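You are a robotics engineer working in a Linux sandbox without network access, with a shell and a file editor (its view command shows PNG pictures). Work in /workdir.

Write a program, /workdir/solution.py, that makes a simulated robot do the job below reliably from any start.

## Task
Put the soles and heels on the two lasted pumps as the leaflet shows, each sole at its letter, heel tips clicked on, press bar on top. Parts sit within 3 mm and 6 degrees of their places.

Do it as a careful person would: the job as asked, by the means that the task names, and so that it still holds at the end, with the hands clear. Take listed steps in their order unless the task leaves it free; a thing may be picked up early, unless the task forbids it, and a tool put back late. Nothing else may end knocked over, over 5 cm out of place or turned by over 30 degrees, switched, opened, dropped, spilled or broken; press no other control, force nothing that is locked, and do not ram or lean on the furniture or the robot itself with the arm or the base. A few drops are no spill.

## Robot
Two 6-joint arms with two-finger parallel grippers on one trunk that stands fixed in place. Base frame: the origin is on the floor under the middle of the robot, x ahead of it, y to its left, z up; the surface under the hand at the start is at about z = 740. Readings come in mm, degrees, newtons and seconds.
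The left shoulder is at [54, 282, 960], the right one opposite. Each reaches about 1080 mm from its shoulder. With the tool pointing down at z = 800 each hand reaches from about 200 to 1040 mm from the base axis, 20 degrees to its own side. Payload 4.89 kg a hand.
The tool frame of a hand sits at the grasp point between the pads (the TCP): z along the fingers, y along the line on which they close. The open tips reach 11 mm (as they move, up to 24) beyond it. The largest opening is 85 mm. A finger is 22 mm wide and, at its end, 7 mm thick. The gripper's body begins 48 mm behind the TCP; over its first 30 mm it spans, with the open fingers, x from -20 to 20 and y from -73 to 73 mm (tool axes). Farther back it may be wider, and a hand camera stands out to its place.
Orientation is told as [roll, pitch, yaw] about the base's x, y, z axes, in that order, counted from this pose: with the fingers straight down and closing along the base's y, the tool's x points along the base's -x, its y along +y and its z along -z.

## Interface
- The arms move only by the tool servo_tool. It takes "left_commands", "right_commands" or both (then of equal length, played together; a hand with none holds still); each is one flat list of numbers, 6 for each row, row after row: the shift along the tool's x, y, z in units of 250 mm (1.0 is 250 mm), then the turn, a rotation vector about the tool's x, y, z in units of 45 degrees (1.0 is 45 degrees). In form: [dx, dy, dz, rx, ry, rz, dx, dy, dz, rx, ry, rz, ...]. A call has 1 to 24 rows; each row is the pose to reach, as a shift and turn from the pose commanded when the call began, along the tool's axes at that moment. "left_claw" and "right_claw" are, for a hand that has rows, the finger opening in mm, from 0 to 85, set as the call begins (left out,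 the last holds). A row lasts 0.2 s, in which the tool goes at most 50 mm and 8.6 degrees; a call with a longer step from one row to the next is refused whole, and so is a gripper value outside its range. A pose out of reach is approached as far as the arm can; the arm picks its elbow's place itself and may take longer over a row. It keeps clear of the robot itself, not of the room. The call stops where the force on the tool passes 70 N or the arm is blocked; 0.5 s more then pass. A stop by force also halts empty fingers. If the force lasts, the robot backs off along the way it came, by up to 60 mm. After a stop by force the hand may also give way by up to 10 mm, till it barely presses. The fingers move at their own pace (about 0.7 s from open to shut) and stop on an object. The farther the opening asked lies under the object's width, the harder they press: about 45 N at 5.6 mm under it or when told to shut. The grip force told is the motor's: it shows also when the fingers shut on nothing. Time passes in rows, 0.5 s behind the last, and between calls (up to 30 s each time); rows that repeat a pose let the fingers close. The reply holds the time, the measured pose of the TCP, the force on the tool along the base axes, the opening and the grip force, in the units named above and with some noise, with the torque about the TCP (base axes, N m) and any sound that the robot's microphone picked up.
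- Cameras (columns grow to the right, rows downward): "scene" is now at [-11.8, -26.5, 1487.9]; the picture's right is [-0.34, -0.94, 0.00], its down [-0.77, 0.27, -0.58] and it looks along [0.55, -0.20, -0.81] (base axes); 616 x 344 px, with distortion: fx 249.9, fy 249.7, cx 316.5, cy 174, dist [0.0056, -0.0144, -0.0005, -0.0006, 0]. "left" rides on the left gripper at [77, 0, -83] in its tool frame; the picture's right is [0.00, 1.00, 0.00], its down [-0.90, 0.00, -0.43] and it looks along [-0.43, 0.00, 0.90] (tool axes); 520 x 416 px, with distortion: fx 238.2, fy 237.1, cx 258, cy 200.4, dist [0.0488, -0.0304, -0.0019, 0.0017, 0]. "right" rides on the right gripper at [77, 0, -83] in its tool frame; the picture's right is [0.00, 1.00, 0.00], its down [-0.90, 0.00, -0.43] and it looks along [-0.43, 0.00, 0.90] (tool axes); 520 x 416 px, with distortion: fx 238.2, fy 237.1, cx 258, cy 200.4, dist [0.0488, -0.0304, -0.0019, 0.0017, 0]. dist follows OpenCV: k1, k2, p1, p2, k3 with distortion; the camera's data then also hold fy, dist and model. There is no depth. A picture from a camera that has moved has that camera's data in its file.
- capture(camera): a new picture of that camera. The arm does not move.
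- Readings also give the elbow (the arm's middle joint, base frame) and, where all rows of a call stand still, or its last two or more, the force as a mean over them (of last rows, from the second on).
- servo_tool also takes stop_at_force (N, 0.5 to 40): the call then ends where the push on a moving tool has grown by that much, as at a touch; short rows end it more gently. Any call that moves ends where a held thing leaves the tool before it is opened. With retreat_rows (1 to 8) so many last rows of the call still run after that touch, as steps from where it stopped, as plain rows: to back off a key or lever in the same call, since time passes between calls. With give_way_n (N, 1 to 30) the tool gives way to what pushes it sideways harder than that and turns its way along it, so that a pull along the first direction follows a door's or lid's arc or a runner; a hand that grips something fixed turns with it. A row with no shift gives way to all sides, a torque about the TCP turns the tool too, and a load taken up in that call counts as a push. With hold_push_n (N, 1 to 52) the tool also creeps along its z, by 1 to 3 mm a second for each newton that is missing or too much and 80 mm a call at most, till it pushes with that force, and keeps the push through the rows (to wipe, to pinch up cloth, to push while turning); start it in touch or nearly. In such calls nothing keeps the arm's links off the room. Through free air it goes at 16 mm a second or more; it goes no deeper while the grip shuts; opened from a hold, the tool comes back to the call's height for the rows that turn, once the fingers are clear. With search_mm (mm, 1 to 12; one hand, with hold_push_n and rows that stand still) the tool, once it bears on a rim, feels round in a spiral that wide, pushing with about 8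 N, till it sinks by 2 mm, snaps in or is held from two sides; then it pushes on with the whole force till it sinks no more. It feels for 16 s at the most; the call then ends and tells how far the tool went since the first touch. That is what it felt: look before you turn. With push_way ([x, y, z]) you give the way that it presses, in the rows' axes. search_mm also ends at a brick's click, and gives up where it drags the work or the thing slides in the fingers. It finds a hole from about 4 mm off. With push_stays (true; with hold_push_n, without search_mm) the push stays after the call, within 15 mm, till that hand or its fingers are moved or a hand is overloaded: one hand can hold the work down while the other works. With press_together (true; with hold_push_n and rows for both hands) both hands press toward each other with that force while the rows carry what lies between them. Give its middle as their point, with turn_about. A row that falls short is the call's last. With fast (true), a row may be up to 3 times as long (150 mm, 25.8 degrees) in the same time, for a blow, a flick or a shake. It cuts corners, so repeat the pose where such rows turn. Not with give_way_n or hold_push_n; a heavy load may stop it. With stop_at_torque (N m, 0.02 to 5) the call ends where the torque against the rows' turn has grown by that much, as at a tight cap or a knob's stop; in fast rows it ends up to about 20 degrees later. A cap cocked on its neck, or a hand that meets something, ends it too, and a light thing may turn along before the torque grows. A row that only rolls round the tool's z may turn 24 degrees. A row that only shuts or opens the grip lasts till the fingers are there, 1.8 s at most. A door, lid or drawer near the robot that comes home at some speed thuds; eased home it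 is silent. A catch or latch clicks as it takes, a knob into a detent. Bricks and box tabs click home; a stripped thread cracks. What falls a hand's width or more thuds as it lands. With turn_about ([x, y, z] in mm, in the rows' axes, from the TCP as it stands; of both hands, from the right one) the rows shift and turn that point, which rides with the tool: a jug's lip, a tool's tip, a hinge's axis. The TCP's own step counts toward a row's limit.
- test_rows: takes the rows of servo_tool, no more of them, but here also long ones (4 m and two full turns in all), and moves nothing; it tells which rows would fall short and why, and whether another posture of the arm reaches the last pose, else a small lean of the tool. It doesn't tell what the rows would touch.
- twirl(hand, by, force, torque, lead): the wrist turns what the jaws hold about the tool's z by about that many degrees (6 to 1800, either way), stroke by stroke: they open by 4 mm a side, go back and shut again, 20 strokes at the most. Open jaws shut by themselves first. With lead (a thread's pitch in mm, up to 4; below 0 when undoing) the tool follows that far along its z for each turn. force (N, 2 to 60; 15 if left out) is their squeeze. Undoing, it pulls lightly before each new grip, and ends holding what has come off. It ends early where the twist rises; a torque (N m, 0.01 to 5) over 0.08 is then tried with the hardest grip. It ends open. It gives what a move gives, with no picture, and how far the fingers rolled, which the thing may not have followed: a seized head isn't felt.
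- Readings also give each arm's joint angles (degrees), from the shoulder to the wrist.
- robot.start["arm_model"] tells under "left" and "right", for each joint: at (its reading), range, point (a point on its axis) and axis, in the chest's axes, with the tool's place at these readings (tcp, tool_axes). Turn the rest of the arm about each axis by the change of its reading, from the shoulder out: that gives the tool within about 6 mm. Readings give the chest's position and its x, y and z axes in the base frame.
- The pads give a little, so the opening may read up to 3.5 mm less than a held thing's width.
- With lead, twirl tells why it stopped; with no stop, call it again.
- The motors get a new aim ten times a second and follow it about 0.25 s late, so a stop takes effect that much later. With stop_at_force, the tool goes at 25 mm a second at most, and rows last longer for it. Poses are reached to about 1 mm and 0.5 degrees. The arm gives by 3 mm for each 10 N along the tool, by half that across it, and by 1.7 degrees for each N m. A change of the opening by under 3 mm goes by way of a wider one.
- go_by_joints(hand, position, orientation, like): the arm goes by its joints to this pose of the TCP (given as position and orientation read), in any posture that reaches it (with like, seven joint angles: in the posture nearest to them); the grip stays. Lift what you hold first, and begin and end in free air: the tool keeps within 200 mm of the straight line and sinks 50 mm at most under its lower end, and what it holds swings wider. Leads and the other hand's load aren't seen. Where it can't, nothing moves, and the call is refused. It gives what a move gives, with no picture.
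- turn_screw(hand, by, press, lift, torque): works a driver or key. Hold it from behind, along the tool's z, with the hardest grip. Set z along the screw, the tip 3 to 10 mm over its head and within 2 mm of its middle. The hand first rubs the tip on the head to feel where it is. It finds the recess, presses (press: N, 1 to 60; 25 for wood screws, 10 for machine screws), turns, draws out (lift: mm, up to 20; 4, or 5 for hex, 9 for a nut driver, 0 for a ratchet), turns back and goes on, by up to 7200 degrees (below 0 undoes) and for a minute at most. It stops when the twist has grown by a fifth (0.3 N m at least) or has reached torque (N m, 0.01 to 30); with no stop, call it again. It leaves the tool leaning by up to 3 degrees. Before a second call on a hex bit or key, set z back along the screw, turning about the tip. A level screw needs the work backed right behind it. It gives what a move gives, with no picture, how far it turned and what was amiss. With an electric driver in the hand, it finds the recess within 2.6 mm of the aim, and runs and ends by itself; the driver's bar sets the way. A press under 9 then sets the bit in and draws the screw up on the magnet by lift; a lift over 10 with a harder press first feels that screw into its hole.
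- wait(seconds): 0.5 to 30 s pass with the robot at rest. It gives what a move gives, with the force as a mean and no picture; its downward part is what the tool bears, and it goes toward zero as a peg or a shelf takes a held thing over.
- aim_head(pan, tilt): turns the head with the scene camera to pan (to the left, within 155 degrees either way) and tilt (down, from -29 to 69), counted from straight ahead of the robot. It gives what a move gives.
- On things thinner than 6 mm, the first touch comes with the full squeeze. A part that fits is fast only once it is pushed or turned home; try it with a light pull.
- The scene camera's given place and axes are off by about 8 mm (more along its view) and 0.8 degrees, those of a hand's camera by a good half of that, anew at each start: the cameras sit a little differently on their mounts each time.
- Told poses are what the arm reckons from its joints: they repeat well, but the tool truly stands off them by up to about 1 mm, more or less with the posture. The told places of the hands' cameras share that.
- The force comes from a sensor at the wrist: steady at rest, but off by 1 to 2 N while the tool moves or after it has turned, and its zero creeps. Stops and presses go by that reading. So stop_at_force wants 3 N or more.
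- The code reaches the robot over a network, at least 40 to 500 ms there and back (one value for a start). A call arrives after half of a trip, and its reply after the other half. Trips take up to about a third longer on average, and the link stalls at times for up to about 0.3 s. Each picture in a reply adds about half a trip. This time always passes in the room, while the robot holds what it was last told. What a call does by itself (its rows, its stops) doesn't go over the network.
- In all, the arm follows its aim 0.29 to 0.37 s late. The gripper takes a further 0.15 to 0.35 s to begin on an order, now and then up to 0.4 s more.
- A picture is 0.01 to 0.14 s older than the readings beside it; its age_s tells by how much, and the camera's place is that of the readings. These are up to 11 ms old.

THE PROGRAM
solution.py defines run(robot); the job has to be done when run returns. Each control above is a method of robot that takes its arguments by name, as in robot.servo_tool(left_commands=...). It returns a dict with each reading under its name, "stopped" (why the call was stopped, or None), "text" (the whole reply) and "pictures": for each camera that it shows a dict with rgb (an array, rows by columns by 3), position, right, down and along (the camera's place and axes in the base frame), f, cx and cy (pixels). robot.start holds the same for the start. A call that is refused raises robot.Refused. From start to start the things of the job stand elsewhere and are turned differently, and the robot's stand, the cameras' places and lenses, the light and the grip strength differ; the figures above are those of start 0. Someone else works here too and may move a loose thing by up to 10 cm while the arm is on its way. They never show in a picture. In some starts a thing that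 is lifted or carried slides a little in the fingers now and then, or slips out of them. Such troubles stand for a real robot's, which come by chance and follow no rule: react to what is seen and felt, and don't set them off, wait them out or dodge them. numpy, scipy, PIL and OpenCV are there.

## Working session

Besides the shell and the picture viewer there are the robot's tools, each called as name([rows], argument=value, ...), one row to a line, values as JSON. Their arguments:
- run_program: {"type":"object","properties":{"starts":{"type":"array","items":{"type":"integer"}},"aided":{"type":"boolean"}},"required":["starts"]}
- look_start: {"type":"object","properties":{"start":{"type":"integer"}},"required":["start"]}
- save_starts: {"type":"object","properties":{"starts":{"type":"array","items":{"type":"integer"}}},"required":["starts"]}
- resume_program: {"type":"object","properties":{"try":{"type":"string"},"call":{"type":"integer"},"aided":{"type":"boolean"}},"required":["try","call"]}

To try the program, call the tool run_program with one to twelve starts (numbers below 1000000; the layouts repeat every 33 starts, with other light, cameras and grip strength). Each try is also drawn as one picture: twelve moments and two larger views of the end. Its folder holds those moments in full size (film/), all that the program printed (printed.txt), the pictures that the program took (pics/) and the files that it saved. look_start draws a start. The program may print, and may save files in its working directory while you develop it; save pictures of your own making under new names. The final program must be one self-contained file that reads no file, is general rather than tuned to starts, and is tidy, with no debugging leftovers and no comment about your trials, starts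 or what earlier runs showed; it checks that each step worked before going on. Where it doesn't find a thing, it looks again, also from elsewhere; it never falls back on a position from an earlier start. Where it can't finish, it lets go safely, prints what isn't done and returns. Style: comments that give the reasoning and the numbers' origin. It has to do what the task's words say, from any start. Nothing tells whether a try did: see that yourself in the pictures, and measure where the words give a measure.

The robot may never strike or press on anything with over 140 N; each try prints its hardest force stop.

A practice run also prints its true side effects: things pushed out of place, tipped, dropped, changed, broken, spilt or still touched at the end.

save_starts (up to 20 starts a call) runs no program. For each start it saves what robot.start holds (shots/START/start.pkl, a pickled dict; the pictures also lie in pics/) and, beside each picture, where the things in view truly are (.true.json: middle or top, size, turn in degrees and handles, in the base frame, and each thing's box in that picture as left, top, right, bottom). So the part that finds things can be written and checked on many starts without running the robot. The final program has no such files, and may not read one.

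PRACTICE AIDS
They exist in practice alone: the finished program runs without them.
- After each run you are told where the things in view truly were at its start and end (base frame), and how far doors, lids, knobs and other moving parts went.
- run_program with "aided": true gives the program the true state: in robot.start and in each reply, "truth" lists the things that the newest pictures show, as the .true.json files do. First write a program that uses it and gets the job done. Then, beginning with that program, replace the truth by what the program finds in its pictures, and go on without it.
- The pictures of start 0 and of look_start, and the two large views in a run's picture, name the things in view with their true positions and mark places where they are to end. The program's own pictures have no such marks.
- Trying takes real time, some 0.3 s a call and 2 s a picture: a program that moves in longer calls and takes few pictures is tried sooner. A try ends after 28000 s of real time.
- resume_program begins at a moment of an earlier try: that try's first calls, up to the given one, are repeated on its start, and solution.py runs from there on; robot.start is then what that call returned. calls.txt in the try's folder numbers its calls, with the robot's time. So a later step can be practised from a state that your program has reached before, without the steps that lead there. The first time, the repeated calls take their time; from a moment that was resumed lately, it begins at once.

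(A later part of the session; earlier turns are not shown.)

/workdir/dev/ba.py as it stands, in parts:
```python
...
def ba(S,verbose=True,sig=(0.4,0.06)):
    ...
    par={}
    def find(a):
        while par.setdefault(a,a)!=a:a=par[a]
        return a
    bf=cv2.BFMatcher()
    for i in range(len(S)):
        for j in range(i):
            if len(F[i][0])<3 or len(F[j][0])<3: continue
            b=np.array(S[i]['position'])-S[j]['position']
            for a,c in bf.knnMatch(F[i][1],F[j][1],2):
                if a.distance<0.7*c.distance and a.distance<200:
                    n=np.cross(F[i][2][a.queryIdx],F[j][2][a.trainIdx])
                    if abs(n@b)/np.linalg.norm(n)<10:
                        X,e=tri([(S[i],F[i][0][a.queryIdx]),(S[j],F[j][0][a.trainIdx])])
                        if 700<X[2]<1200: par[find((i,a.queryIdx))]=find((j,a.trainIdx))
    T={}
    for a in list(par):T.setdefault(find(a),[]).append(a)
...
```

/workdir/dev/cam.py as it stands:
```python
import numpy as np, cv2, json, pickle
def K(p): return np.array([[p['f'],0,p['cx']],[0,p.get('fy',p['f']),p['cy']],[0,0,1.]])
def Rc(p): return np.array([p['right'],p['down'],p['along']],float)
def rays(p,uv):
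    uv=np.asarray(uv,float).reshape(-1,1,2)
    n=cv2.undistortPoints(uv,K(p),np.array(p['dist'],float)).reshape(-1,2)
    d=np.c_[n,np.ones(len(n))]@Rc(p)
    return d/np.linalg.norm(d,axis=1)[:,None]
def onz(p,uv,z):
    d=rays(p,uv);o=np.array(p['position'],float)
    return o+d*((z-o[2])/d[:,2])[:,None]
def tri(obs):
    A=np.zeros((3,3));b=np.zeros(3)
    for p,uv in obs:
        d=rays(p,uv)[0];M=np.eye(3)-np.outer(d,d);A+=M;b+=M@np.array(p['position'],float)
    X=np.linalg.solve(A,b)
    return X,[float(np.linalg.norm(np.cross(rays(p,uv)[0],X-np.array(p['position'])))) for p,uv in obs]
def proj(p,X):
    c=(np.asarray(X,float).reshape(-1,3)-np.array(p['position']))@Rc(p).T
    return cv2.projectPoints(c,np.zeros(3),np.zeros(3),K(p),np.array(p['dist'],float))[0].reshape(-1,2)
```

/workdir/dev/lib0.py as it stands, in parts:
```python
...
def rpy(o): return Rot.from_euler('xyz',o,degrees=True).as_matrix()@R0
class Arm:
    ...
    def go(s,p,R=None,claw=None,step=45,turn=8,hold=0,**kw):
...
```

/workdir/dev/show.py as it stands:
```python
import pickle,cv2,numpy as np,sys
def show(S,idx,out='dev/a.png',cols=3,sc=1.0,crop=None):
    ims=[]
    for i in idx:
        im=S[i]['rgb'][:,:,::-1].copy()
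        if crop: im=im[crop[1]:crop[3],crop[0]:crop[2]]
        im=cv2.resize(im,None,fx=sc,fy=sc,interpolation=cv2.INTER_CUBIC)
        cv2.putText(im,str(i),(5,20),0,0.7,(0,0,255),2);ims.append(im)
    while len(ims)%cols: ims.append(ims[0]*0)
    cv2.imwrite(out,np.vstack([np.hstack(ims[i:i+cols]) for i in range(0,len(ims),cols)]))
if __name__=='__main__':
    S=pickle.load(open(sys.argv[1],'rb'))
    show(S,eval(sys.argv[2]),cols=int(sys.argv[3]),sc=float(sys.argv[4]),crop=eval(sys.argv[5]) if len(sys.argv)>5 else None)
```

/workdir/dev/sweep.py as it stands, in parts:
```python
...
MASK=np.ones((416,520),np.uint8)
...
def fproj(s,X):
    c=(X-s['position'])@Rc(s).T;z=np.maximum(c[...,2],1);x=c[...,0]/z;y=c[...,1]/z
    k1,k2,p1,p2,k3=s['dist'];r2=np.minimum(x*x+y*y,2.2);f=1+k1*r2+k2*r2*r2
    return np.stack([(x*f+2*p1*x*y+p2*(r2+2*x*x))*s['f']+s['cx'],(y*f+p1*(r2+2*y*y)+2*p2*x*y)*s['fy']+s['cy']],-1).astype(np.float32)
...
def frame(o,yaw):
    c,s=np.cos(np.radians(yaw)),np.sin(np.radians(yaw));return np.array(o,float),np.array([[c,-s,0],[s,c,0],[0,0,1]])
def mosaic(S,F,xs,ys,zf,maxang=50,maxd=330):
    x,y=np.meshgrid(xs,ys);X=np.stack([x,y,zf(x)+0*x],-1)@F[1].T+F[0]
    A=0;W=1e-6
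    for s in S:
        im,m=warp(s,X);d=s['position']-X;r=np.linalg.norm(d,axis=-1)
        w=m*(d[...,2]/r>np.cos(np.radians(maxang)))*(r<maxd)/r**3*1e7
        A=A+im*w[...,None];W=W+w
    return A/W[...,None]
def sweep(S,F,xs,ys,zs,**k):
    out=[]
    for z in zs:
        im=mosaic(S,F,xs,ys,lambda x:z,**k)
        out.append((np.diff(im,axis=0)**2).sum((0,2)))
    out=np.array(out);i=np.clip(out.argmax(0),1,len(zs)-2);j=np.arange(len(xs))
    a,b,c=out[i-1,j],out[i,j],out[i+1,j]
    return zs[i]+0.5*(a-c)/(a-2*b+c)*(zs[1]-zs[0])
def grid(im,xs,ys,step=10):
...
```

View /workdir/dev/b.png

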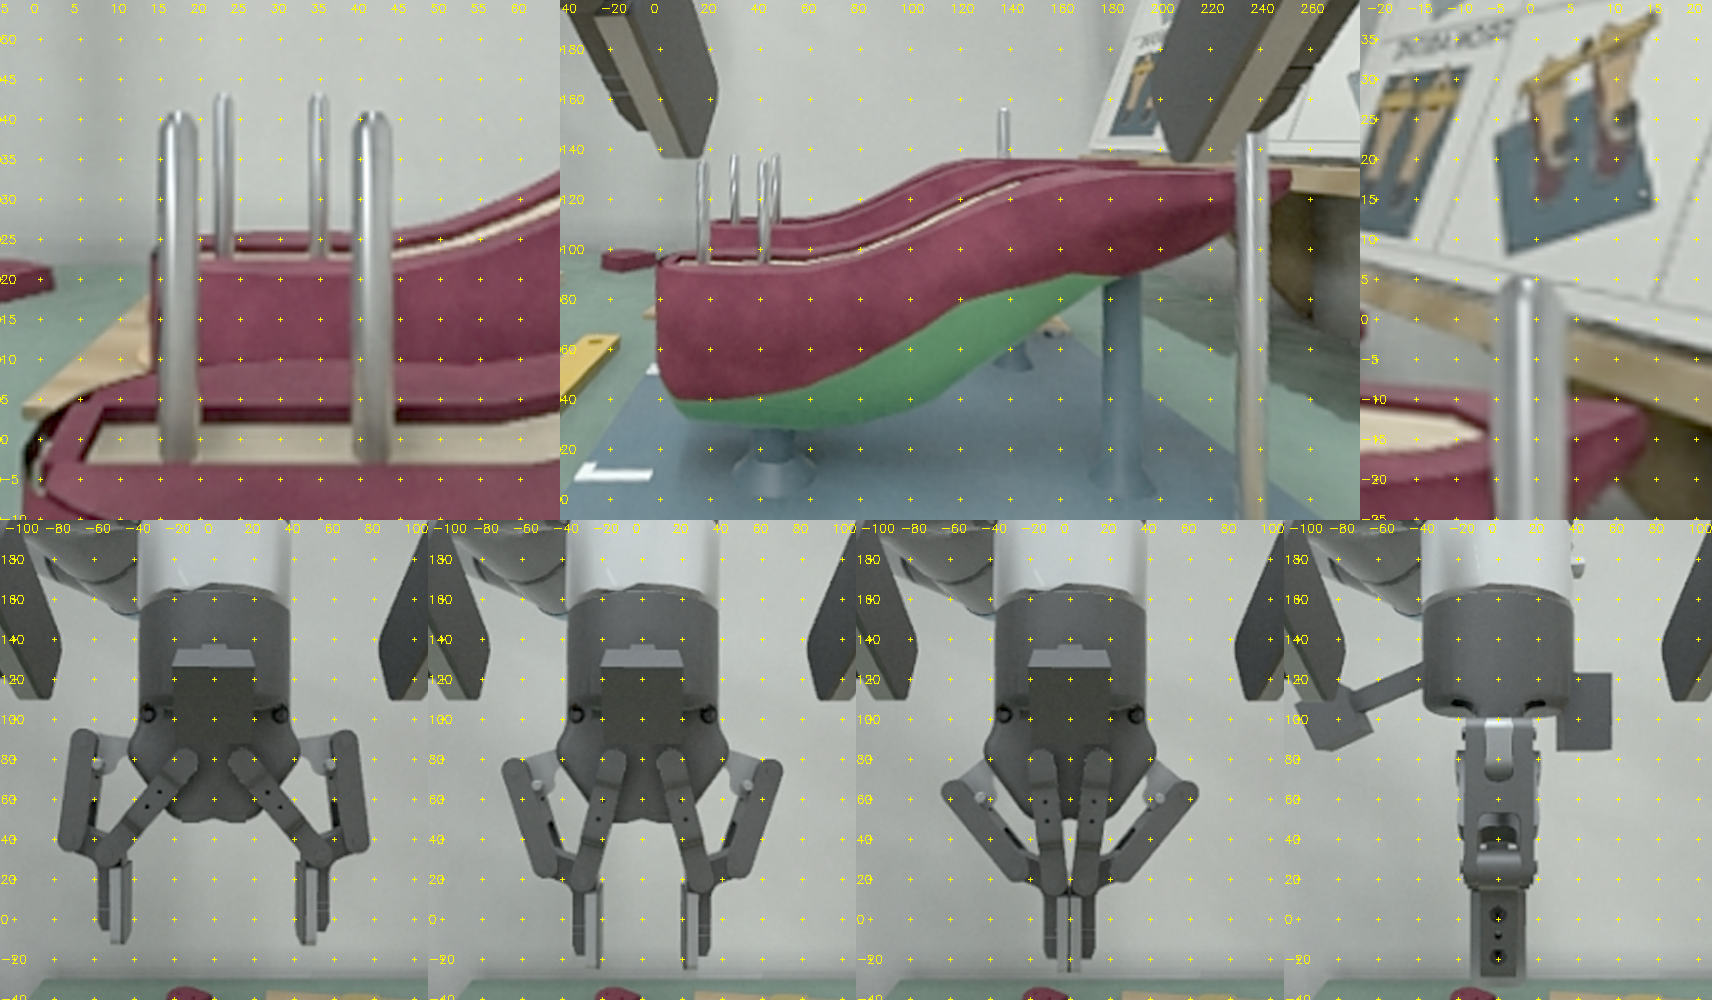

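```bash
cd /workdir
mkdir -p src; cat > src/a_base.py <<'E'
"""Fit soles and heels to two lasted pumps, in the leaflet's order.

Every part is a known rigid shape. Its pose comes from fitting that shape's edges to pictures of
the hand cameras: where it lies, again in the fingers just before it goes on, and once more when it
is on. Units are mm, degrees and newtons; a pose is a 4 x 4 matrix.
"""
import itertools

import cv2
import numpy as np
from scipy import ndimage
from scipy.spatial.transform import Rotation

# ------------------------------------------------------------------------------------------------
# Poses
# ------------------------------------------------------------------------------------------------

UP = np.array([0.0, 0.0, 1.0])


def unit(v):
    v = np.asarray(v, float)
    return v / np.maximum(np.linalg.norm(v, axis=-1, keepdims=True), 1e-9)


def shift(x, y=None, z=None):
    pose = np.eye(4)
    pose[:3, 3] = x if y is None else (x, y, z)
    return pose


def turn(vector, about=(0.0, 0.0, 0.0)):
    """The turn by a rotation vector (degrees) about a point."""
    pose = np.eye(4)
    pose[:3, :3] = cv2.Rodrigues(np.radians(np.asarray(vector, float)))[0]
    pose[:3, 3] = about - pose[:3, :3] @ about
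    return pose


def flat(position, heading):
    return shift(position) @ turn([0, 0, heading])


def inverse(pose):
    out = np.eye(4)
    out[:3, :3] = pose[:3, :3].T
    out[:3, 3] = -pose[:3, 3] @ pose[:3, :3]
    return out


def apply(pose, points):
    return np.asarray(points, float) @ pose[:3, :3].T + pose[:3, 3]


def rotation_vector(pose):
    return Rotation.from_matrix(pose[:3, :3]).as_rotvec(degrees=True)


def angle(a, b):
    return float(np.degrees(np.arccos(np.clip(unit(a) @ unit(b), -1, 1))))


def heading_of(pose):
    return float(np.degrees(np.arctan2(pose[1, 0], pose[0, 0])))


def swing(a, b):
    """The rotation vector of the shortest turn that takes direction a to direction b."""
    return unit(np.cross(a, b)) * angle(a, b)


def gap(a, b, point=(0.0, 0.0, 0.0)):
    """How far two poses are apart: mm at a point that rides with them, and degrees."""
    return (float(np.linalg.norm(apply(a, point) - apply(b, point))),
            float(np.linalg.norm(rotation_vector(inverse(a) @ b))))


E
cat > src/b_shapes.py <<'E'
# ------------------------------------------------------------------------------------------------
# Solids. All dimensions of the work were measured in calibrated close-up pictures.
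# ------------------------------------------------------------------------------------------------

def join_distances(a, b):
    """Signed distance to a solid, from the signed distances in two perpendicular directions."""
    return np.hypot(np.maximum(a, 0), np.maximum(b, 0)) + np.minimum(np.maximum(a, b), 0)


def circle(x, y, radius, corners=12):
    a = np.arange(corners) * 2 * np.pi / corners
    radius = radius / np.cos(np.pi / corners)  # the sides' middles, which get sampled, lie on it
    return np.c_[x + radius * np.cos(a), y + radius * np.sin(a)]


def rectangle(x0, x1, y0, y1):
    return np.array([[x0, y0], [x1, y0], [x1, y1], [x0, y1]], float)


def mirrored(half):
    """A counter-clockwise outline from its left half, given from back to front."""
    half = np.array(half, float)
    return np.vstack([half * [1, -1], half[::-1]])


def level(height):
    return height if callable(height) else lambda x: np.full(np.shape(x), float(height))


class Slab:
    """An outline drawn out between two heights, which may vary along x.

    With `head`, the top has that smaller outline, so the sides lean in.
    """

    def __init__(self, outline, bottom, top, head=None):
        self.outline, self.bottom, self.top = outline, level(bottom), level(top)
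        self.head = outline if head is None else head
        x = np.linspace(outline[:, 0].min(), outline[:, 0].max(), 30)
        self.low = np.r_[outline.min(0), self.bottom(x).min()]
        self.high = np.r_[outline.max(0), self.top(x).max()]
        self.corner = self.low[:2] - 12
        size = np.ceil((self.high[:2] + 12 - self.corner) * 2).astype(int)  # half-mm cells
        inside = np.zeros(size[::-1], np.uint8)
        cv2.fillPoly(inside, [np.int32((outline - self.corner) * 32)], 1, shift=4)
        self.field = (cv2.distanceTransform(1 - inside, cv2.DIST_L2, 5)
                      - cv2.distanceTransform(inside, cv2.DIST_L2, 5) + inside) / 2

    def across(self, p):
        """Signed distance from the outline, as seen from above."""
        cell = (p[..., :2] - self.corner) * 2
        kept = np.clip(cell, 0, np.array(self.field.shape[::-1]) - 1)
        i = (kept + 0.5).astype(int)
        near = self.field[i[..., 1], i[..., 0]]
        beyond = np.maximum(np.maximum(self.low[:2] - p[..., :2], p[..., :2] - self.high[:2]), 0)
        far = np.hypot(beyond[..., 0], beyond[..., 1])
        return np.where(far > 0, np.maximum(near, far), near)

    def distance(self, p):
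        x = np.clip(p[..., 0], self.low[0], self.high[0])
        return join_distances(self.across(p), np.maximum(self.bottom(x) - p[..., 2], p[..., 2] - self.top(x)))

    def edges(self, spacing=2.5, hollow=False):
        """Samples of the upper and the lower rim.

        Each has: point, tangent, normal of the flat face, normal of the side, and the way to the
        other rim. A hollow slab is a hole or a pocket: its sides and its floor face inward.
        """
        count = len(self.outline)
        lengths = np.linalg.norm(np.roll(self.outline, -1, 0) - self.outline, axis=1)
        steps = np.where(lengths < 0.5, 0, np.maximum(1, np.round(lengths / spacing))).astype(int)
        i = np.repeat(np.arange(count), steps)
        share = np.concatenate([(np.arange(n) + 0.5) / max(n, 1) for n in steps])[:, None]

        def rim(outline, height):
            way = outline[(i + 1) % count] - outline[i]
            p = outline[i] + share * way
            slope = np.clip(height(p[:, 0] + 0.5) - height(p[:, 0] - 0.5), -0.6, 0.6)
            return (np.c_[p, height(p[:, 0])], unit(np.c_[way, slope * way[:, 0]]),
                    unit(np.c_[-slope, 0 * slope, 1 + 0 * slope]))

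        upper, along, face = rim(self.head, self.top)
        lower, along_below, floor = rim(self.outline, self.bottom)
        sign = -1 if hollow else 1
        side = sign * unit(np.cross(along, upper - lower))
        return (np.stack([upper, along, face, side, lower - upper], 1),
                np.stack([lower, along_below, -sign * floor, side, upper - lower], 1))

    def face_points(self, spacing, margin):
        x, y = np.meshgrid(*(np.arange(self.low[k] + margin + 0.5, self.high[k], spacing) for k in (0, 1)))
        p = np.c_[x.ravel(), y.ravel(), self.top(x.ravel())]
        return p[self.across(p) <= -margin]


E
cat > src/d_vision.py <<'E'
E
cat > dev/shapefit.py <<'E'
import sys; sys.path.insert(0,'dev')
from sweep import *
exec(open('src/a_base.py').read());exec(open('src/b_shapes.py').read())
np.set_printoptions(linewidth=200,suppress=True,precision=2)
OPP=np.float32([[.3,.55,.15],[1,-1,0],[.45,.45,-.9]])
def meas(s,X,T,reach):
    if 'opp' not in s:s['opp']=s['rgb'].astype(np.float32)@OPP.T
    uv=fproj(s,X).astype(float);t=unit(fproj(s,X+T)-uv);n=np.c_[-t[:,1],t[:,0]]
    o=np.arange(-reach-3,reach+3.1,.5)
    pr=sum(cv2.remap(s['opp'],np.float32(uv[:,None]+k*t[:,None]+o[None,:,None]*n[:,None]),None,cv2.INTER_CUBIC) for k in (-.8,.8))/2
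    g=np.linalg.norm(ndimage.gaussian_filter1d(pr,1.4,axis=1,order=1),axis=2)[:,5:-5]*2;o=o[6:-6]
    a,b,c=g[:,:-2],g[:,1:-1],g[:,2:]
    sc=((b>a)&(b>=c))*b*np.exp(-.5*(o/reach*1.5)**2);i=sc.argmax(1);j=np.arange(len(i));a,b,c=a[j,i],b[j,i],c[j,i]
    d=o[i]+.25*(a-c)/np.minimum(a-2*b+c,-1e-6)
    return uv+n*np.clip(d,-reach,reach)[:,None],n,(sc[j,i]>0)*b*b/(b*b+25)
def dproj(s,X):
    c=(X-s['position'])@Rc(s).T;z=np.maximum(c[...,2],1);x=c[...,0]/z;y=c[...,1]/z
    k1,k2,p1,p2,k3=s['dist'];r2=np.minimum(x*x+y*y,2.2);f=1+k1*r2+k2*r2*r2
    return np.stack([(x*f+2*p1*x*y+p2*(r2+2*x*x))*s['f']+s['cx'],(y*f+p1*(r2+2*y*y)+2*p2*x*y)*s['fy']+s['cy']],-1)
def visible(s,E,P,hide=None):
    X=apply(P,E[:,0]);v=unit(s['position']-X)@P[:3,:3];a=(v*E[:,2]).sum(1);b=(v*E[:,3]).sum(1)
    uv=dproj(s,X);t=unit(dproj(s,apply(P,E[:,0]+E[:,1]))-uv);w=dproj(s,apply(P,E[:,0]+E[:,4]))-uv;h=abs(w[:,0]*t[:,1]-w[:,1]*t[:,0])
    conc=(E[:,2]*E[:,4]).sum(1)>0
    ok=np.where(conc,(a>.2)&(b>0),((a>.2)|(b>.1)))&((b<0)|(h>3.5))&(uv>8).all(1)&(uv<[512,408]).all(1)
    i=np.clip(uv.astype(int),0,[519,415]);ok&=MASK[i[:,1],i[:,0]]>0
    if hide: ok&=~hide(s,X)
    return ok
def sfit(build,par,items,free=None,reaches=(4,3,2,1.5,1.5,1.5),hide=None,ps=[5,5,5,3,3,3]):
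    """items: list of [views,pose]"""
    names=list(free if free is not None else par);x=np.zeros(len(names)+6*len(items))
    def get(x):
        q=dict(par)
        for k,v in zip(names,x):q[k]=par[k]+v
        return q,[it[1]@shift(d[:3])@turn(d[3:]) for it,d in zip(items,x[len(names):].reshape(-1,6))]
    for reach in reaches:
        q,Ps=get(x);E=build(**q);M=[]
        for k,(it,P) in enumerate(zip(items,Ps)):
            for s in it[0]:
                ok=visible(s,E,P,hide)
                if ok.sum()>3:M.append((k,s,ok,*meas(s,apply(P,E[ok,0]),E[ok,1]@P[:3,:3].T,reach)))
        def res(x,E=None):
            q,Ps=get(x);E=build(**q) if E is None else E
            return np.concatenate([((dproj(s,apply(Ps[k],E[ok,0]))-uv)*n).sum(1) for k,s,ok,uv,n,w in M])
        r=res(x);J=[]
        for k in range(len(x)):
            for e in (1e-3,-1e-3):
                d=np.zeros(len(x));d[k]=e
                try:J.append((res(x+d,E if k>=len(names) else None)-r)/e);break
                except IndexError:pass
        J=np.array(J).T;w0=np.concatenate([m[-1] for m in M]);dx=np.zeros(len(x));pr=1/np.r_[np.full(len(names),3.),np.tile(ps,len(items))]**2
        for k in range(5):
            e=r+J@dx;w=w0/(1+(e/(reach/3))**2)**2
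            dx=-np.linalg.solve(J.T@(J*w[:,None])+np.diag(pr),J.T@(w*r)+pr*x)
        x=x+dx
    q,Ps=get(x)
    print({k:round(float(q[k]),2) for k in names},'rms',round(np.sqrt((w*e*e).sum()/w.sum()),2),'inl',round(np.mean(abs(e)<.7),2))
    for P in Ps:print('   ',P[:3,3],round(heading_of(P),2),np.degrees(P[2,:2]))
    return q,Ps
def dshape(back,front,half,run,e):
    a=np.linspace(0,np.pi/2,13)
    return mirrored(np.vstack([np.c_[back+run*(1-np.cos(a)**(2/e)),half*np.sin(a)**(2/e)],[front,half]]))
def holes(r,z0,z1,d=12): return [Slab(circle(x,0,r),z0,z1).edges(hollow=True)[0] for x in (-d,d)]
def heel(back,front,half,run,e,h,t,tf,r,d):
    return np.vstack([*Slab(dshape(back-t,front+tf,half+t,run+t,e),0,h,dshape(back,front,half,run,e)).edges(2),*(holes(r,0,h,d) if r else [])])
def octa(L,a,x1,b,x2,c,d): return mirrored([[-L,a],[x1,b],[x2,c],[L,d]])
J0=pickle.load(open('dev/jig0.pkl','rb'));R28=pickle.load(open('dev/parts28.pkl','rb'));L28=pickle.load(open('dev/left28.pkl','rb'))
def tag(S,*t):return [s for s in S if s['tag'] in t]
E
cat > dev/f1.py <<'E'
exec(open('dev/shapefit.py').read())
sfit(heel,dict(back=-23.8,front=23.2,half=21.3,run=22,e=2.4,h=12,t=1,tf=1,r=2.9,d=12),[[tag(L28,'lift'),flat([426.5,279,740],203)],[tag(R28,'lift'),flat([348,-469,740],27)]])
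sfit(heel,dict(back=-26,front=25,half=23.3,run=24,e=2.4,h=16,t=2,tf=2,r=2.9,d=12),[[tag(L28,'block'),flat([607.5,283,740],-35)]])
sfit(heel,dict(back=-25.5,front=24.7,half=22.8,run=24,e=2.4,h=4,t=0,tf=0,r=2.9,d=12),[[tag(L28,'trim'),flat([601.5,197,754],0)]],'back front half run e r d'.split())
sfit(heel,dict(back=-23.8,front=23.2,half=21.1,run=22,e=2.4,h=8,t=0,tf=0,r=0,d=12),[[tag(L28,'tip'),flat([769.5,197,754],0)]],'back half run e h t'.split())
for n,c,h in (('pad',771,5),('cork',693,3)):
    sfit(lambda h,**k:np.vstack(Slab(octa(**k),0,h).edges(2)),dict(L=23,a=14,x1=-15,b=20.5,x2=5,c=17.5,d=8,h=h),[[tag(L28,n),flat([c+.4,119,754],0)],[tag(R28,n),flat([c+21,-441 if n=='pad' else -452,754],8)]])
def arch(x,x0,x1,H):
    t=np.clip((x-x0)/(x1-x0),0,1);return H*t*t*(3-2*t)
def shank(back,front,half,x0,x1,H,r,d,r0,r1):
    a=np.linspace(0,np.pi/2,5)
    o=mirrored(np.vstack([np.c_[back+r0*(1-np.cos(a)),half*np.sin(a)],np.c_[front-r1*(1-np.cos(a)),half*np.sin(a)][::-1]]))
    return np.vstack([*Slab(o,lambda x:arch(x,x0,x1,H),lambda x:arch(x,x0,x1,H)+1.5).edges(2),*holes(r,0,1.5,d)])
c=shift(-51,0,-18)
sfit(shank,dict(back=-20,front=122,half=7,x0=26,x1=131,H=35,r=2.9,d=12,r0=6,r1=6),[[tag(R28,'shank'),flat([397,-305,752],44)@turn([0,21,0])@c],[tag(R28,'shank2'),flat([402,-92,752],-80)@turn([0,21,0])@c]])
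def bar(L,W,h,d,r,kr,kh): return np.vstack([*Slab(rectangle(-L,L,-W,W),0,h).edges(3),*holes(r,0,h,d),Slab(circle(0,0,kr,20),22,kh).edges(3)[0]])
sfit(bar,dict(L=130,W=12,h=10,d=118,r=5,kr=11,kh=36),[[tag(R28,'bar','shank2'),flat([477,-160,740],90)],[J0[:14]+J0[22:26],flat([455,-168,740],91)]])
E
python3 dev/f1.py
```

```text
{'back': -23.69, 'front': 23.12, 'half': 21.3, 'run': 22.32, 'e': 2.36, 'h': 12.06, 't': 1.25, 'tf': 1.3, 'r': 2.8, 'd': 11.99} rms 0.17 inl 0.99
    [426.91 278.72 741.16] -157.45 [-0.15 -0.01]
    [ 348.54 -468.37  740.44] 26.54 [ 0.08 -0.04]
{'back': -25.65, 'front': 24.73, 'half': 23.06, 'run': 23.08, 'e': 2.05, 'h': 15.4, 't': 2.38, 'tf': 2.3, 'r': 2.83, 'd': 12.0} rms 0.19 inl 0.93
    [607.89 282.91 741.82] -35.05 [-0.01 -0.09]
{'back': -25.07, 'front': 24.37, 'half': 22.64, 'run': 23.53, 'e': 2.23, 'r': 2.84, 'd': 12.01} rms 0.19 inl 0.94
    [601.71 196.89 755.14] -0.01 [ 0.1 -0.3]
{'back': -22.66, 'half': 20.72, 'run': 20.7, 'e': 2.35, 'h': 8.11, 't': 0.34} rms 0.17 inl 0.94
    [769.15 196.88 755.06] -0.1 [ 0.07 -0.02]
{'L': 22.87, 'a': 13.92, 'x1': -14.93, 'b': 20.39, 'x2': 4.04, 'c': 17.35, 'd': 7.88, 'h': 4.14} rms 0.16 inl 0.98
    [771.6  118.81 755.85] -0.02 [-0.02  0.03]
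    [ 791.39 -441.62  755.46] 8.12 [-0.42  0.02]
{'L': 22.78, 'a': 14.05, 'x1': -14.91, 'b': 20.3, 'x2': 4.11, 'c': 17.35, 'd': 7.97, 'h': 3.32} rms 0.17 inl 0.98
    [693.46 118.92 754.4 ] -0.26 [ 0.16 -0.17]
    [ 714.13 -452.5   754.48] 7.98 [-0.24  0.5 ]
{'back': -20.82, 'front': 121.53, 'half': 7.07, 'x0': 26.98, 'x1': 134.31, 'H': 34.98, 'r': 2.82, 'd': 12.05, 'r0': 5.67, 'r1': 5.28} rms 0.19 inl 0.97
    [ 358.7  -341.48  754.72] 43.88 [-20.31  -0.49]
    [392.69 -38.69 755.11] -79.87 [-20.5    0.63]
{'L': 130.04, 'W': 12.02, 'h': 9.29, 'd': 116.08, 'r': 4.59, 'kr': 11.5, 'kh': 34.01} rms 0.13 inl 0.95
    [ 477.39 -159.39  741.23] 90.25 [ 0.03 -0.18]
    [ 455.76 -167.98  740.59] 91.3 [-0.11  0.02]
```

```bash
cd /workdir; cat > dev/f2.py <<'E'
exec(open('dev/shapefit.py').read())
def arch(x,x0=27,x1=134,H=35):
    t=np.clip((x-x0)/(x1-x0),0,1);return H*t*t*(3-2*t)
XS=[-27.5,-24,-19,-13,-5,5,16,28,42,56,68,80,90,100,112,124,134,144,156,168,180,200,218.5]
inn=[8,15.5,20.5,24,26.2,27,26.3,24.3,22.5,21.8,20,18.5,18.5,21.5,25.8,28.3,29.3,29.7,28.5,26,21,11.5,3]
out=[8,15.5,20.5,24,26.2,27,26.3,24.3,22.5,21.8,22.7,24,26.2,31,37,41,43,43,41,37,30,15,1.5]
par={f'i{k}':v for k,v in enumerate(inn)};par.update({f'o{k}':v for k,v in enumerate(out)})
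def outline(k,s):
    i=np.array([k[f'i{j}'] for j in range(len(XS))]);o=np.array([k[f'o{j}'] for j in range(len(XS))])
    a,b=(o,i) if s<0 else (i,o)
    x=np.r_[XS[:-1],k['toe']]
    return np.vstack([[[k['back'],0]],np.c_[x,-a],np.c_[x,b][::-1]])
def pocket(px,py,g): return octa(23+g,14+g*.5,-15-g*.3,20.4+g,4+g*.3,17.4+g,8+g*.65)+[px,py]
def sole(s=-1,**k):
    f=lambda x:arch(x,k['x0'],k['x1'],k['H'])
    return np.vstack([*Slab(outline(k,s),f,lambda x:f(x)+4+k['st']*(x>134)).edges(3),*holes(k['r'],0,4,12),Slab(pocket(k['px'],s*k['py'],k['g']),k['H']+4,k['H']+4+k['st']).edges(3,True)[0]])
par.update(back=-29,toe=218.5,x0=27,x1=134,H=35,st=2.5,r=2.9,px=163,py=6,g=1)
c=shift(-95,6.5,-20)
q,P=sfit(sole,par,[[tag(R28,'sole','sole_h','sole_t'),flat([653,-384,774],8)@c]])
q2,P=sfit(lambda **k:sole(1,**k),q,[[J0,flat([693,77,774],6)@shift(-95,-6.5,-20)]],['H','st','px','py'])
def shoe(s,**k):
    f=lambda x:arch(x,k['x0'],k['x1'],k['H'])
    o=outline(k,s)
    E=np.vstack([Slab(o,lambda x:f(x)-30,f).edges(3)[0],*Slab(pocket(k['px'],s*k['py'],k['g']),k['H']-k['pd'],k['H']).edges(2,True),*Slab(rectangle(k['g0'],k['g1'],-k['gw'],k['gw']),lambda x:f(x)-k['pd'],f).edges(3,True)])
    n=len(Slab(o,0,1).edges(3)[0]);E[:n,0]+=k['grow']*E[:n,3]
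    E[:,0,1]+=s*k['sy'];return E
q.update(pd=3,g0=-23,g1=134.5,gw=9,sy=56,grow=0)
q3,P=sfit(lambda **k:np.vstack([shoe(1,**k),shoe(-1,**k)]),q,[[J0,flat([587.5,-169.3,835],0)],[tag(L28,'pins'),flat([587.5,-169.5,836],0)]],'x0 x1 H px py g pd g0 g1 gw sy grow'.split())
def hide(s,X):
    d=s['position']-X;h=np.zeros(len(X),bool)
    for z in range(770,880,10):
        p=X+d*((z-X[:,2])/d[:,2])[:,None];h|=(abs(abs(p[:,1]+169.3)-60)<45)&(p[:,0]>550)&(p[:,0]<815)
    return h
sfit(lambda a,b,h:np.vstack(Slab(rectangle(-a,a,-b,b),0,h).edges(5)),dict(a=136,b=126,h=10),[[J0,flat([660,-169.3,740],0)]],hide=hide)
sfit(lambda a,b,h:np.vstack(Slab(rectangle(-a,a,-b,b),0,h).edges(5)),dict(a=162,b=122,h=6),[[tag(L28,'board','trim','cork','tip'),flat([643,116,740.5],0)]])
F=frame([643,116,0],0);X=np.arange(-170,170,.4);Y=np.arange(-130,130,.4)
V=tag(L28,'board','trim','cork','tip','pad')
cv2.imwrite('dev/a.png',np.vstack([np.hstack([grid(mosaic(V,F,X,Y,lambda x:z,maxang=35),X,Y,20) for z in (755,790)]),np.hstack([cv2.resize(L28[i]['rgb'][20:230,50:475,::-1],None,fx=2,fy=2,interpolation=cv2.INTER_CUBIC)[::-1,::-1] for i in (78,33)])]))
E
python3 dev/f2.py
```

```text
{'i0': 9.52, 'i1': 15.85, 'i2': 20.58, 'i3': 23.4, 'i4': 25.74, 'i5': 27.05, 'i6': 26.33, 'i7': 24.32, 'i8': 22.43, 'i9': 21.82, 'i10': 19.89, 'i11': 18.35, 'i12': 18.28, 'i13': 21.24, 'i14': 25.68, 'i15': 27.87, 'i16': 29.73, 'i17': 29.92, 'i18': 28.09, 'i19': 25.54, 'i20': 20.52, 'i21': 11.32, 'i22': 2.83, 'o0': 9.37, 'o1': 15.88, 'o2': 20.67, 'o3': 23.51, 'o4': 25.82, 'o5': 27.19, 'o6': 26.4, 'o7': 24.37, 'o8': 22.35, 'o9': 21.56, 'o10': 22.53, 'o11': 23.88, 'o12': 26.09, 'o13': 30.8, 'o14': 37.05, 'o15': 40.59, 'o16': 42.87, 'o17': 43.03, 'o18': 40.43, 'o19': 36.34, 'o20': 29.24, 'o21': 15.25, 'o22': 1.46, 'back': -29.47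, 'toe': 218.83, 'x0': 26.41, 'x1': 135.4, 'H': 35.46, 'st': 2.84, 'r': 2.78, 'px': 162.97, 'py': 5.53, 'g': 1.62} rms 0.14 inl 0.96
    [ 557.77 -390.16  754.19] 7.97 [0.15 0.05]
{'H': 34.77, 'st': 2.93, 'px': 160.47, 'py': 3.47} rms 0.2 inl 0.78
    [599.49  61.69 752.69] 5.41 [ 0.41 -1.57]
{'x0': 24.95, 'x1': 139.53, 'H': 36.35, 'px': 163.47, 'py': 6.07, 'g': 1.58, 'pd': 2.98, 'g0': -22.66, 'g1': 135.03, 'gw': 9.06, 'sy': 56.12, 'grow': 0.36} rms 0.21 inl 0.9
    [ 587.35 -169.24  835.13] -0.02 [-0.18 -0.19]
    [ 586.78 -170.11  836.38] 0.08 [-0.05  0.07]
{'a': 136.48, 'b': 127.88, 'h': 9.46} rms 0.17 inl 0.88
    [ 662.39 -169.3   738.5 ] -0.0 [-0.17 -0.16]
{'a': 161.71, 'b': 121.82, 'h': 5.21} rms 0.18 inl 0.91
    [643.57 114.96 741.65] -0.04 [ 0.06 -0.06]
```

View /workdir/dev/a.png

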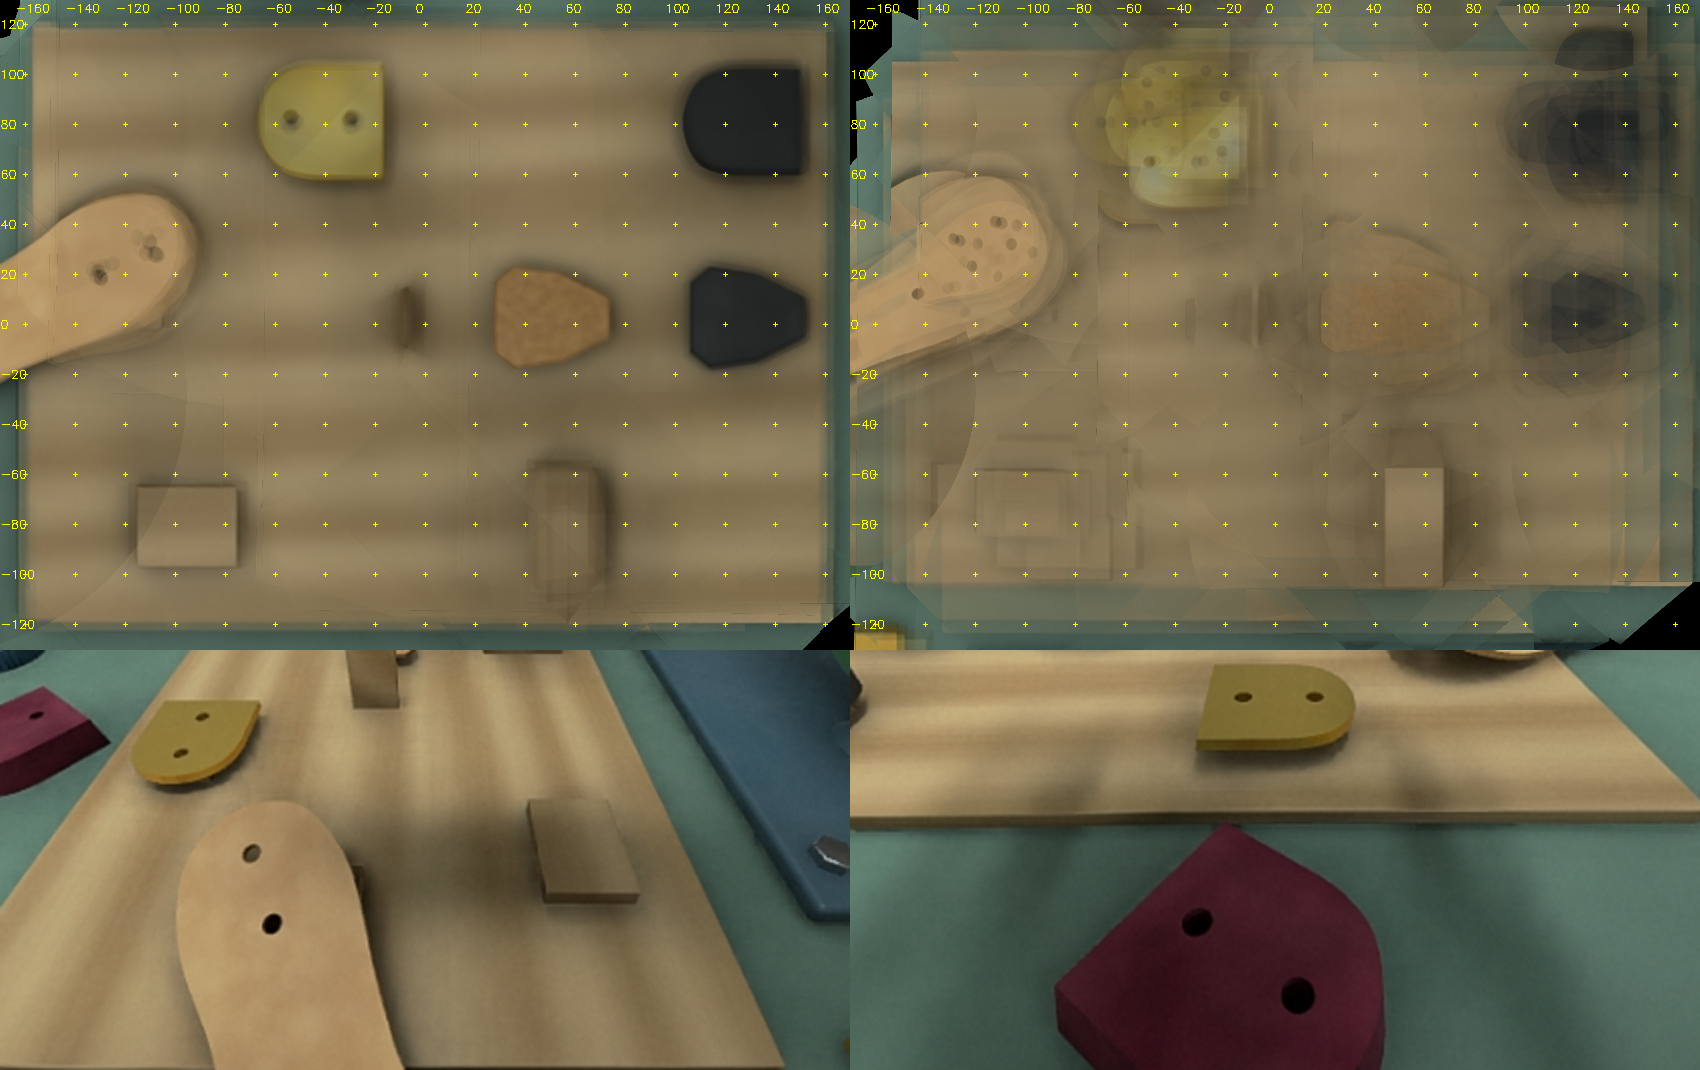

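```bash
cd /workdir; python3 - <<'E'
import sys; sys.path.insert(0,'dev')
from cam import *; from lib0 import *
np.set_printoptions(linewidth=200,suppress=True,precision=3)
for side in ('left','right'):
    A=[]
    for s in range(33):
        d=pickle.load(open(f'shots/{s}/start.pkl','rb'));p=d['pictures'][side];R=rpy(d[side+'_orientation'])
        A.append(np.r_[(p['position']-d[side+'_position'])@R,p['along']@R,p['right']@R,p['f'],p['cx'],p['cy'],p['dist'][:2],d['arm_model'][side]['point'][0]])
    A=np.array(A);print(A.mean(0),A.std(0),A.min(0),A.max(0),sep='\n')
E
cat dev/lib0.py > solution.py; cat >> solution.py <<'E'
def run(robot):
    A=Arm(robot,'right');np.set_printoptions(suppress=True,precision=2)
    def rd(r,t):print(t,r['t'],np.array(r['right_position'])-A.p,Rot.from_matrix(rpy(r['right_orientation'])@A.R.T).as_rotvec(degrees=True))
    def cp():
        p=robot.capture(camera='right')['pictures']['right'];print(' cam',p['position']-A.p-A.R@[76.6,0,-83.4])
    for p,yaw,hold in (([400,-200,900],60,0),([600,-200,950],-30,3),([600,-200,930],-30,0),([601,-199,930],-30,0),([600,-200,930],-30,0)):
        rd(A.go(p,rpy([0,0,yaw]),hold=hold),'move');cp();cp();rd(robot.wait(seconds=.5),'wait');cp()
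E
```

```text
[ 76.828  -0.005 -84.041  -0.431   0.      0.903   0.      1.     -0.    238.2   258.    200.4     0.049  -0.03   60.    420.      0.   ]
[0.752 0.639 0.226 0.001 0.001 0.    0.001 0.    0.001 0.    0.    0.    0.    0.    0.    0.    0.   ]
[ 75.8    -0.953 -84.7    -0.432  -0.002   0.902  -0.002   1.     -0.003 238.2   258.    200.4     0.049  -0.03   60.    420.      0.   ]
[ 78.      1.234 -83.7    -0.429   0.002   0.904   0.002   1.      0.003 238.2   258.    200.4     0.049  -0.03   60.    420.      0.   ]
[  76.715   -0.01   -83.169   -0.431    0.       0.903   -0.       1.      -0.     238.2    258.     200.4      0.049   -0.03    60.    -420.       0.   ]
[0.891 1.021 0.498 0.001 0.001 0.    0.001 0.    0.001 0.    0.    0.    0.    0.    0.    0.    0.   ]
[  74.941   -1.846  -83.5     -0.432   -0.002    0.902   -0.002    1.      -0.003  238.2    258.     200.4      0.049   -0.03    60.    -420.       0.   ]
[  78.354    1.3    -80.469   -0.428    0.003    0.904    0.002    1.       0.003  238.2    258.     200.4      0.049   -0.03    60.    -420.       0.   ]
```

run_program(starts=[3], aided=true)

```text
start 3: the program ran to its end; ended at 18 s after 25 calls; force stops 0; side effects: none; picture: runs/008_start3/film.png
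truly, at the start (base frame, mm): steel shank middle [434.0, -73.0, 752.0], turned 80.0 degrees; cork filler middle [697.0, 59.0, 755.0], turned -88.0 degrees; left outsole middle [648.0, -19.0, 774.0], turned -88.0 degrees; grip pad middle [775.0, 61.0, 756.0], turned -88.0 degrees; heel block middle [353.0, 154.0, 748.0], turned -148.0 degrees; heel trim middle [602.0, 135.0, 756.0], turned -88.0 degrees; heel lift middle [766.0, 227.0, 746.0], turned -134.0 degrees; steel shank middle [669.0, -556.0, 761.0], turned 92.0 degrees; cork filler middle [702.0, -498.0, 755.0], turned -89.0 degrees; right outsole middle [650.0, -422.0, 774.0], turned -89.0 degrees; grip pad middle [780.0, -497.0, 756.0], turned -89.0 degrees; heel block middle [481.0, -588.0, 752.0], turned -15.0 degrees; heel trim middle [611.0, -578.0, 756.0], turned -89.0 degrees; heel lift middle [691.0, -663.0, 746.0], turned -22.0 degrees; press bar middle [402.0, -326.0, 758.0], turned -75.0 degrees; heel tip middle [770.0, 139.0, 758.0], turned -88.0 degrees
truly, at the end (base frame, mm): steel shank middle [434.0, -73.0, 752.0], turned 80.0 degrees; cork filler middle [697.0, 59.0, 755.0], turned -88.0 degrees; left outsole middle [648.0, -19.0, 774.0], turned -88.0 degrees; grip pad middle [775.0, 61.0, 756.0], turned -88.0 degrees; heel block middle [353.0, 154.0, 748.0], turned -148.0 degrees; heel trim middle [602.0, 135.0, 756.0], turned -88.0 degrees; heel lift middle [766.0, 227.0, 746.0], turned -134.0 degrees; steel shank middle [669.0, -556.0, 761.0], turned 92.0 degrees; cork filler middle [702.0, -498.0, 755.0], turned -89.0 degrees; right outsole middle [650.0, -422.0, 774.0], turned -89.0 degrees; grip pad middle [780.0, -497.0, 756.0], turned -89.0 degrees; heel block middle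 [481.0, -588.0, 752.0], turned -15.0 degrees; heel trim middle [611.0, -578.0, 756.0], turned -89.0 degrees; heel lift middle [691.0, -663.0, 746.0], turned -22.0 degrees; press bar middle [402.0, -326.0, 758.0], turned -75.0 degrees; heel tip middle [770.0, 139.0, 758.0], turned -88.0 degrees
move 2.4 [-0.6  0.1 -0.5] [-0.14 -0.04  0.1 ]
 cam [ 0.5   0.44 -0.4 ]
 cam [ 0.6   0.34 -0.5 ]
wait 4.0 [-0.6  0.  -0.5] [ 0.  0. -0.]
 cam [ 0.6   0.24 -0.4 ]
move 8.1 [ 0.   0.2 -0.3] [-0.09  0.05  0.2 ]
 cam [ 0.54  0.9  -0.5 ]
 cam [ 0.54  0.9  -0.5 ]
wait 9.7 [ 0.   0.3 -0.2] [0.  0.  0.2]
 cam [ 0.54  0.9  -0.5 ]
move 11.0 [0.1 0.2 0. ] [-0.09  0.05  0.2 ]
 cam [ 0.74  0.7  -0.5 ]
 cam [ 0.74  0.6  -0.5 ]
wait 12.6 [ 0.   0.1 -0.2] [0.  0.  0.2]
 cam [ 0.74  0.6  -0.4 ]
move 13.8 [ 0.1 -0.2 -0.4] [-0.09  0.05  0.2 ]
 cam [ 0.74  0.6  -0.6 ]
 cam [ 0.84  0.6  -0.6 ]
wait 15.4 [ 0.1 -0.2 -0.3] [0.  0.  0.2]
 cam [ 0.84  0.6  -0.6 ]
move 16.7 [-0.1  0.1 -0.3] [0.  0.  0.2]
 cam [ 0.54  0.6  -0.4 ]
 cam [ 0.44  0.6  -0.4 ]
wait 18.2 [-0.1  0.1 -0.3] [0.  0.  0.2]
 cam [ 0.54  0.6  -0.5 ]
```

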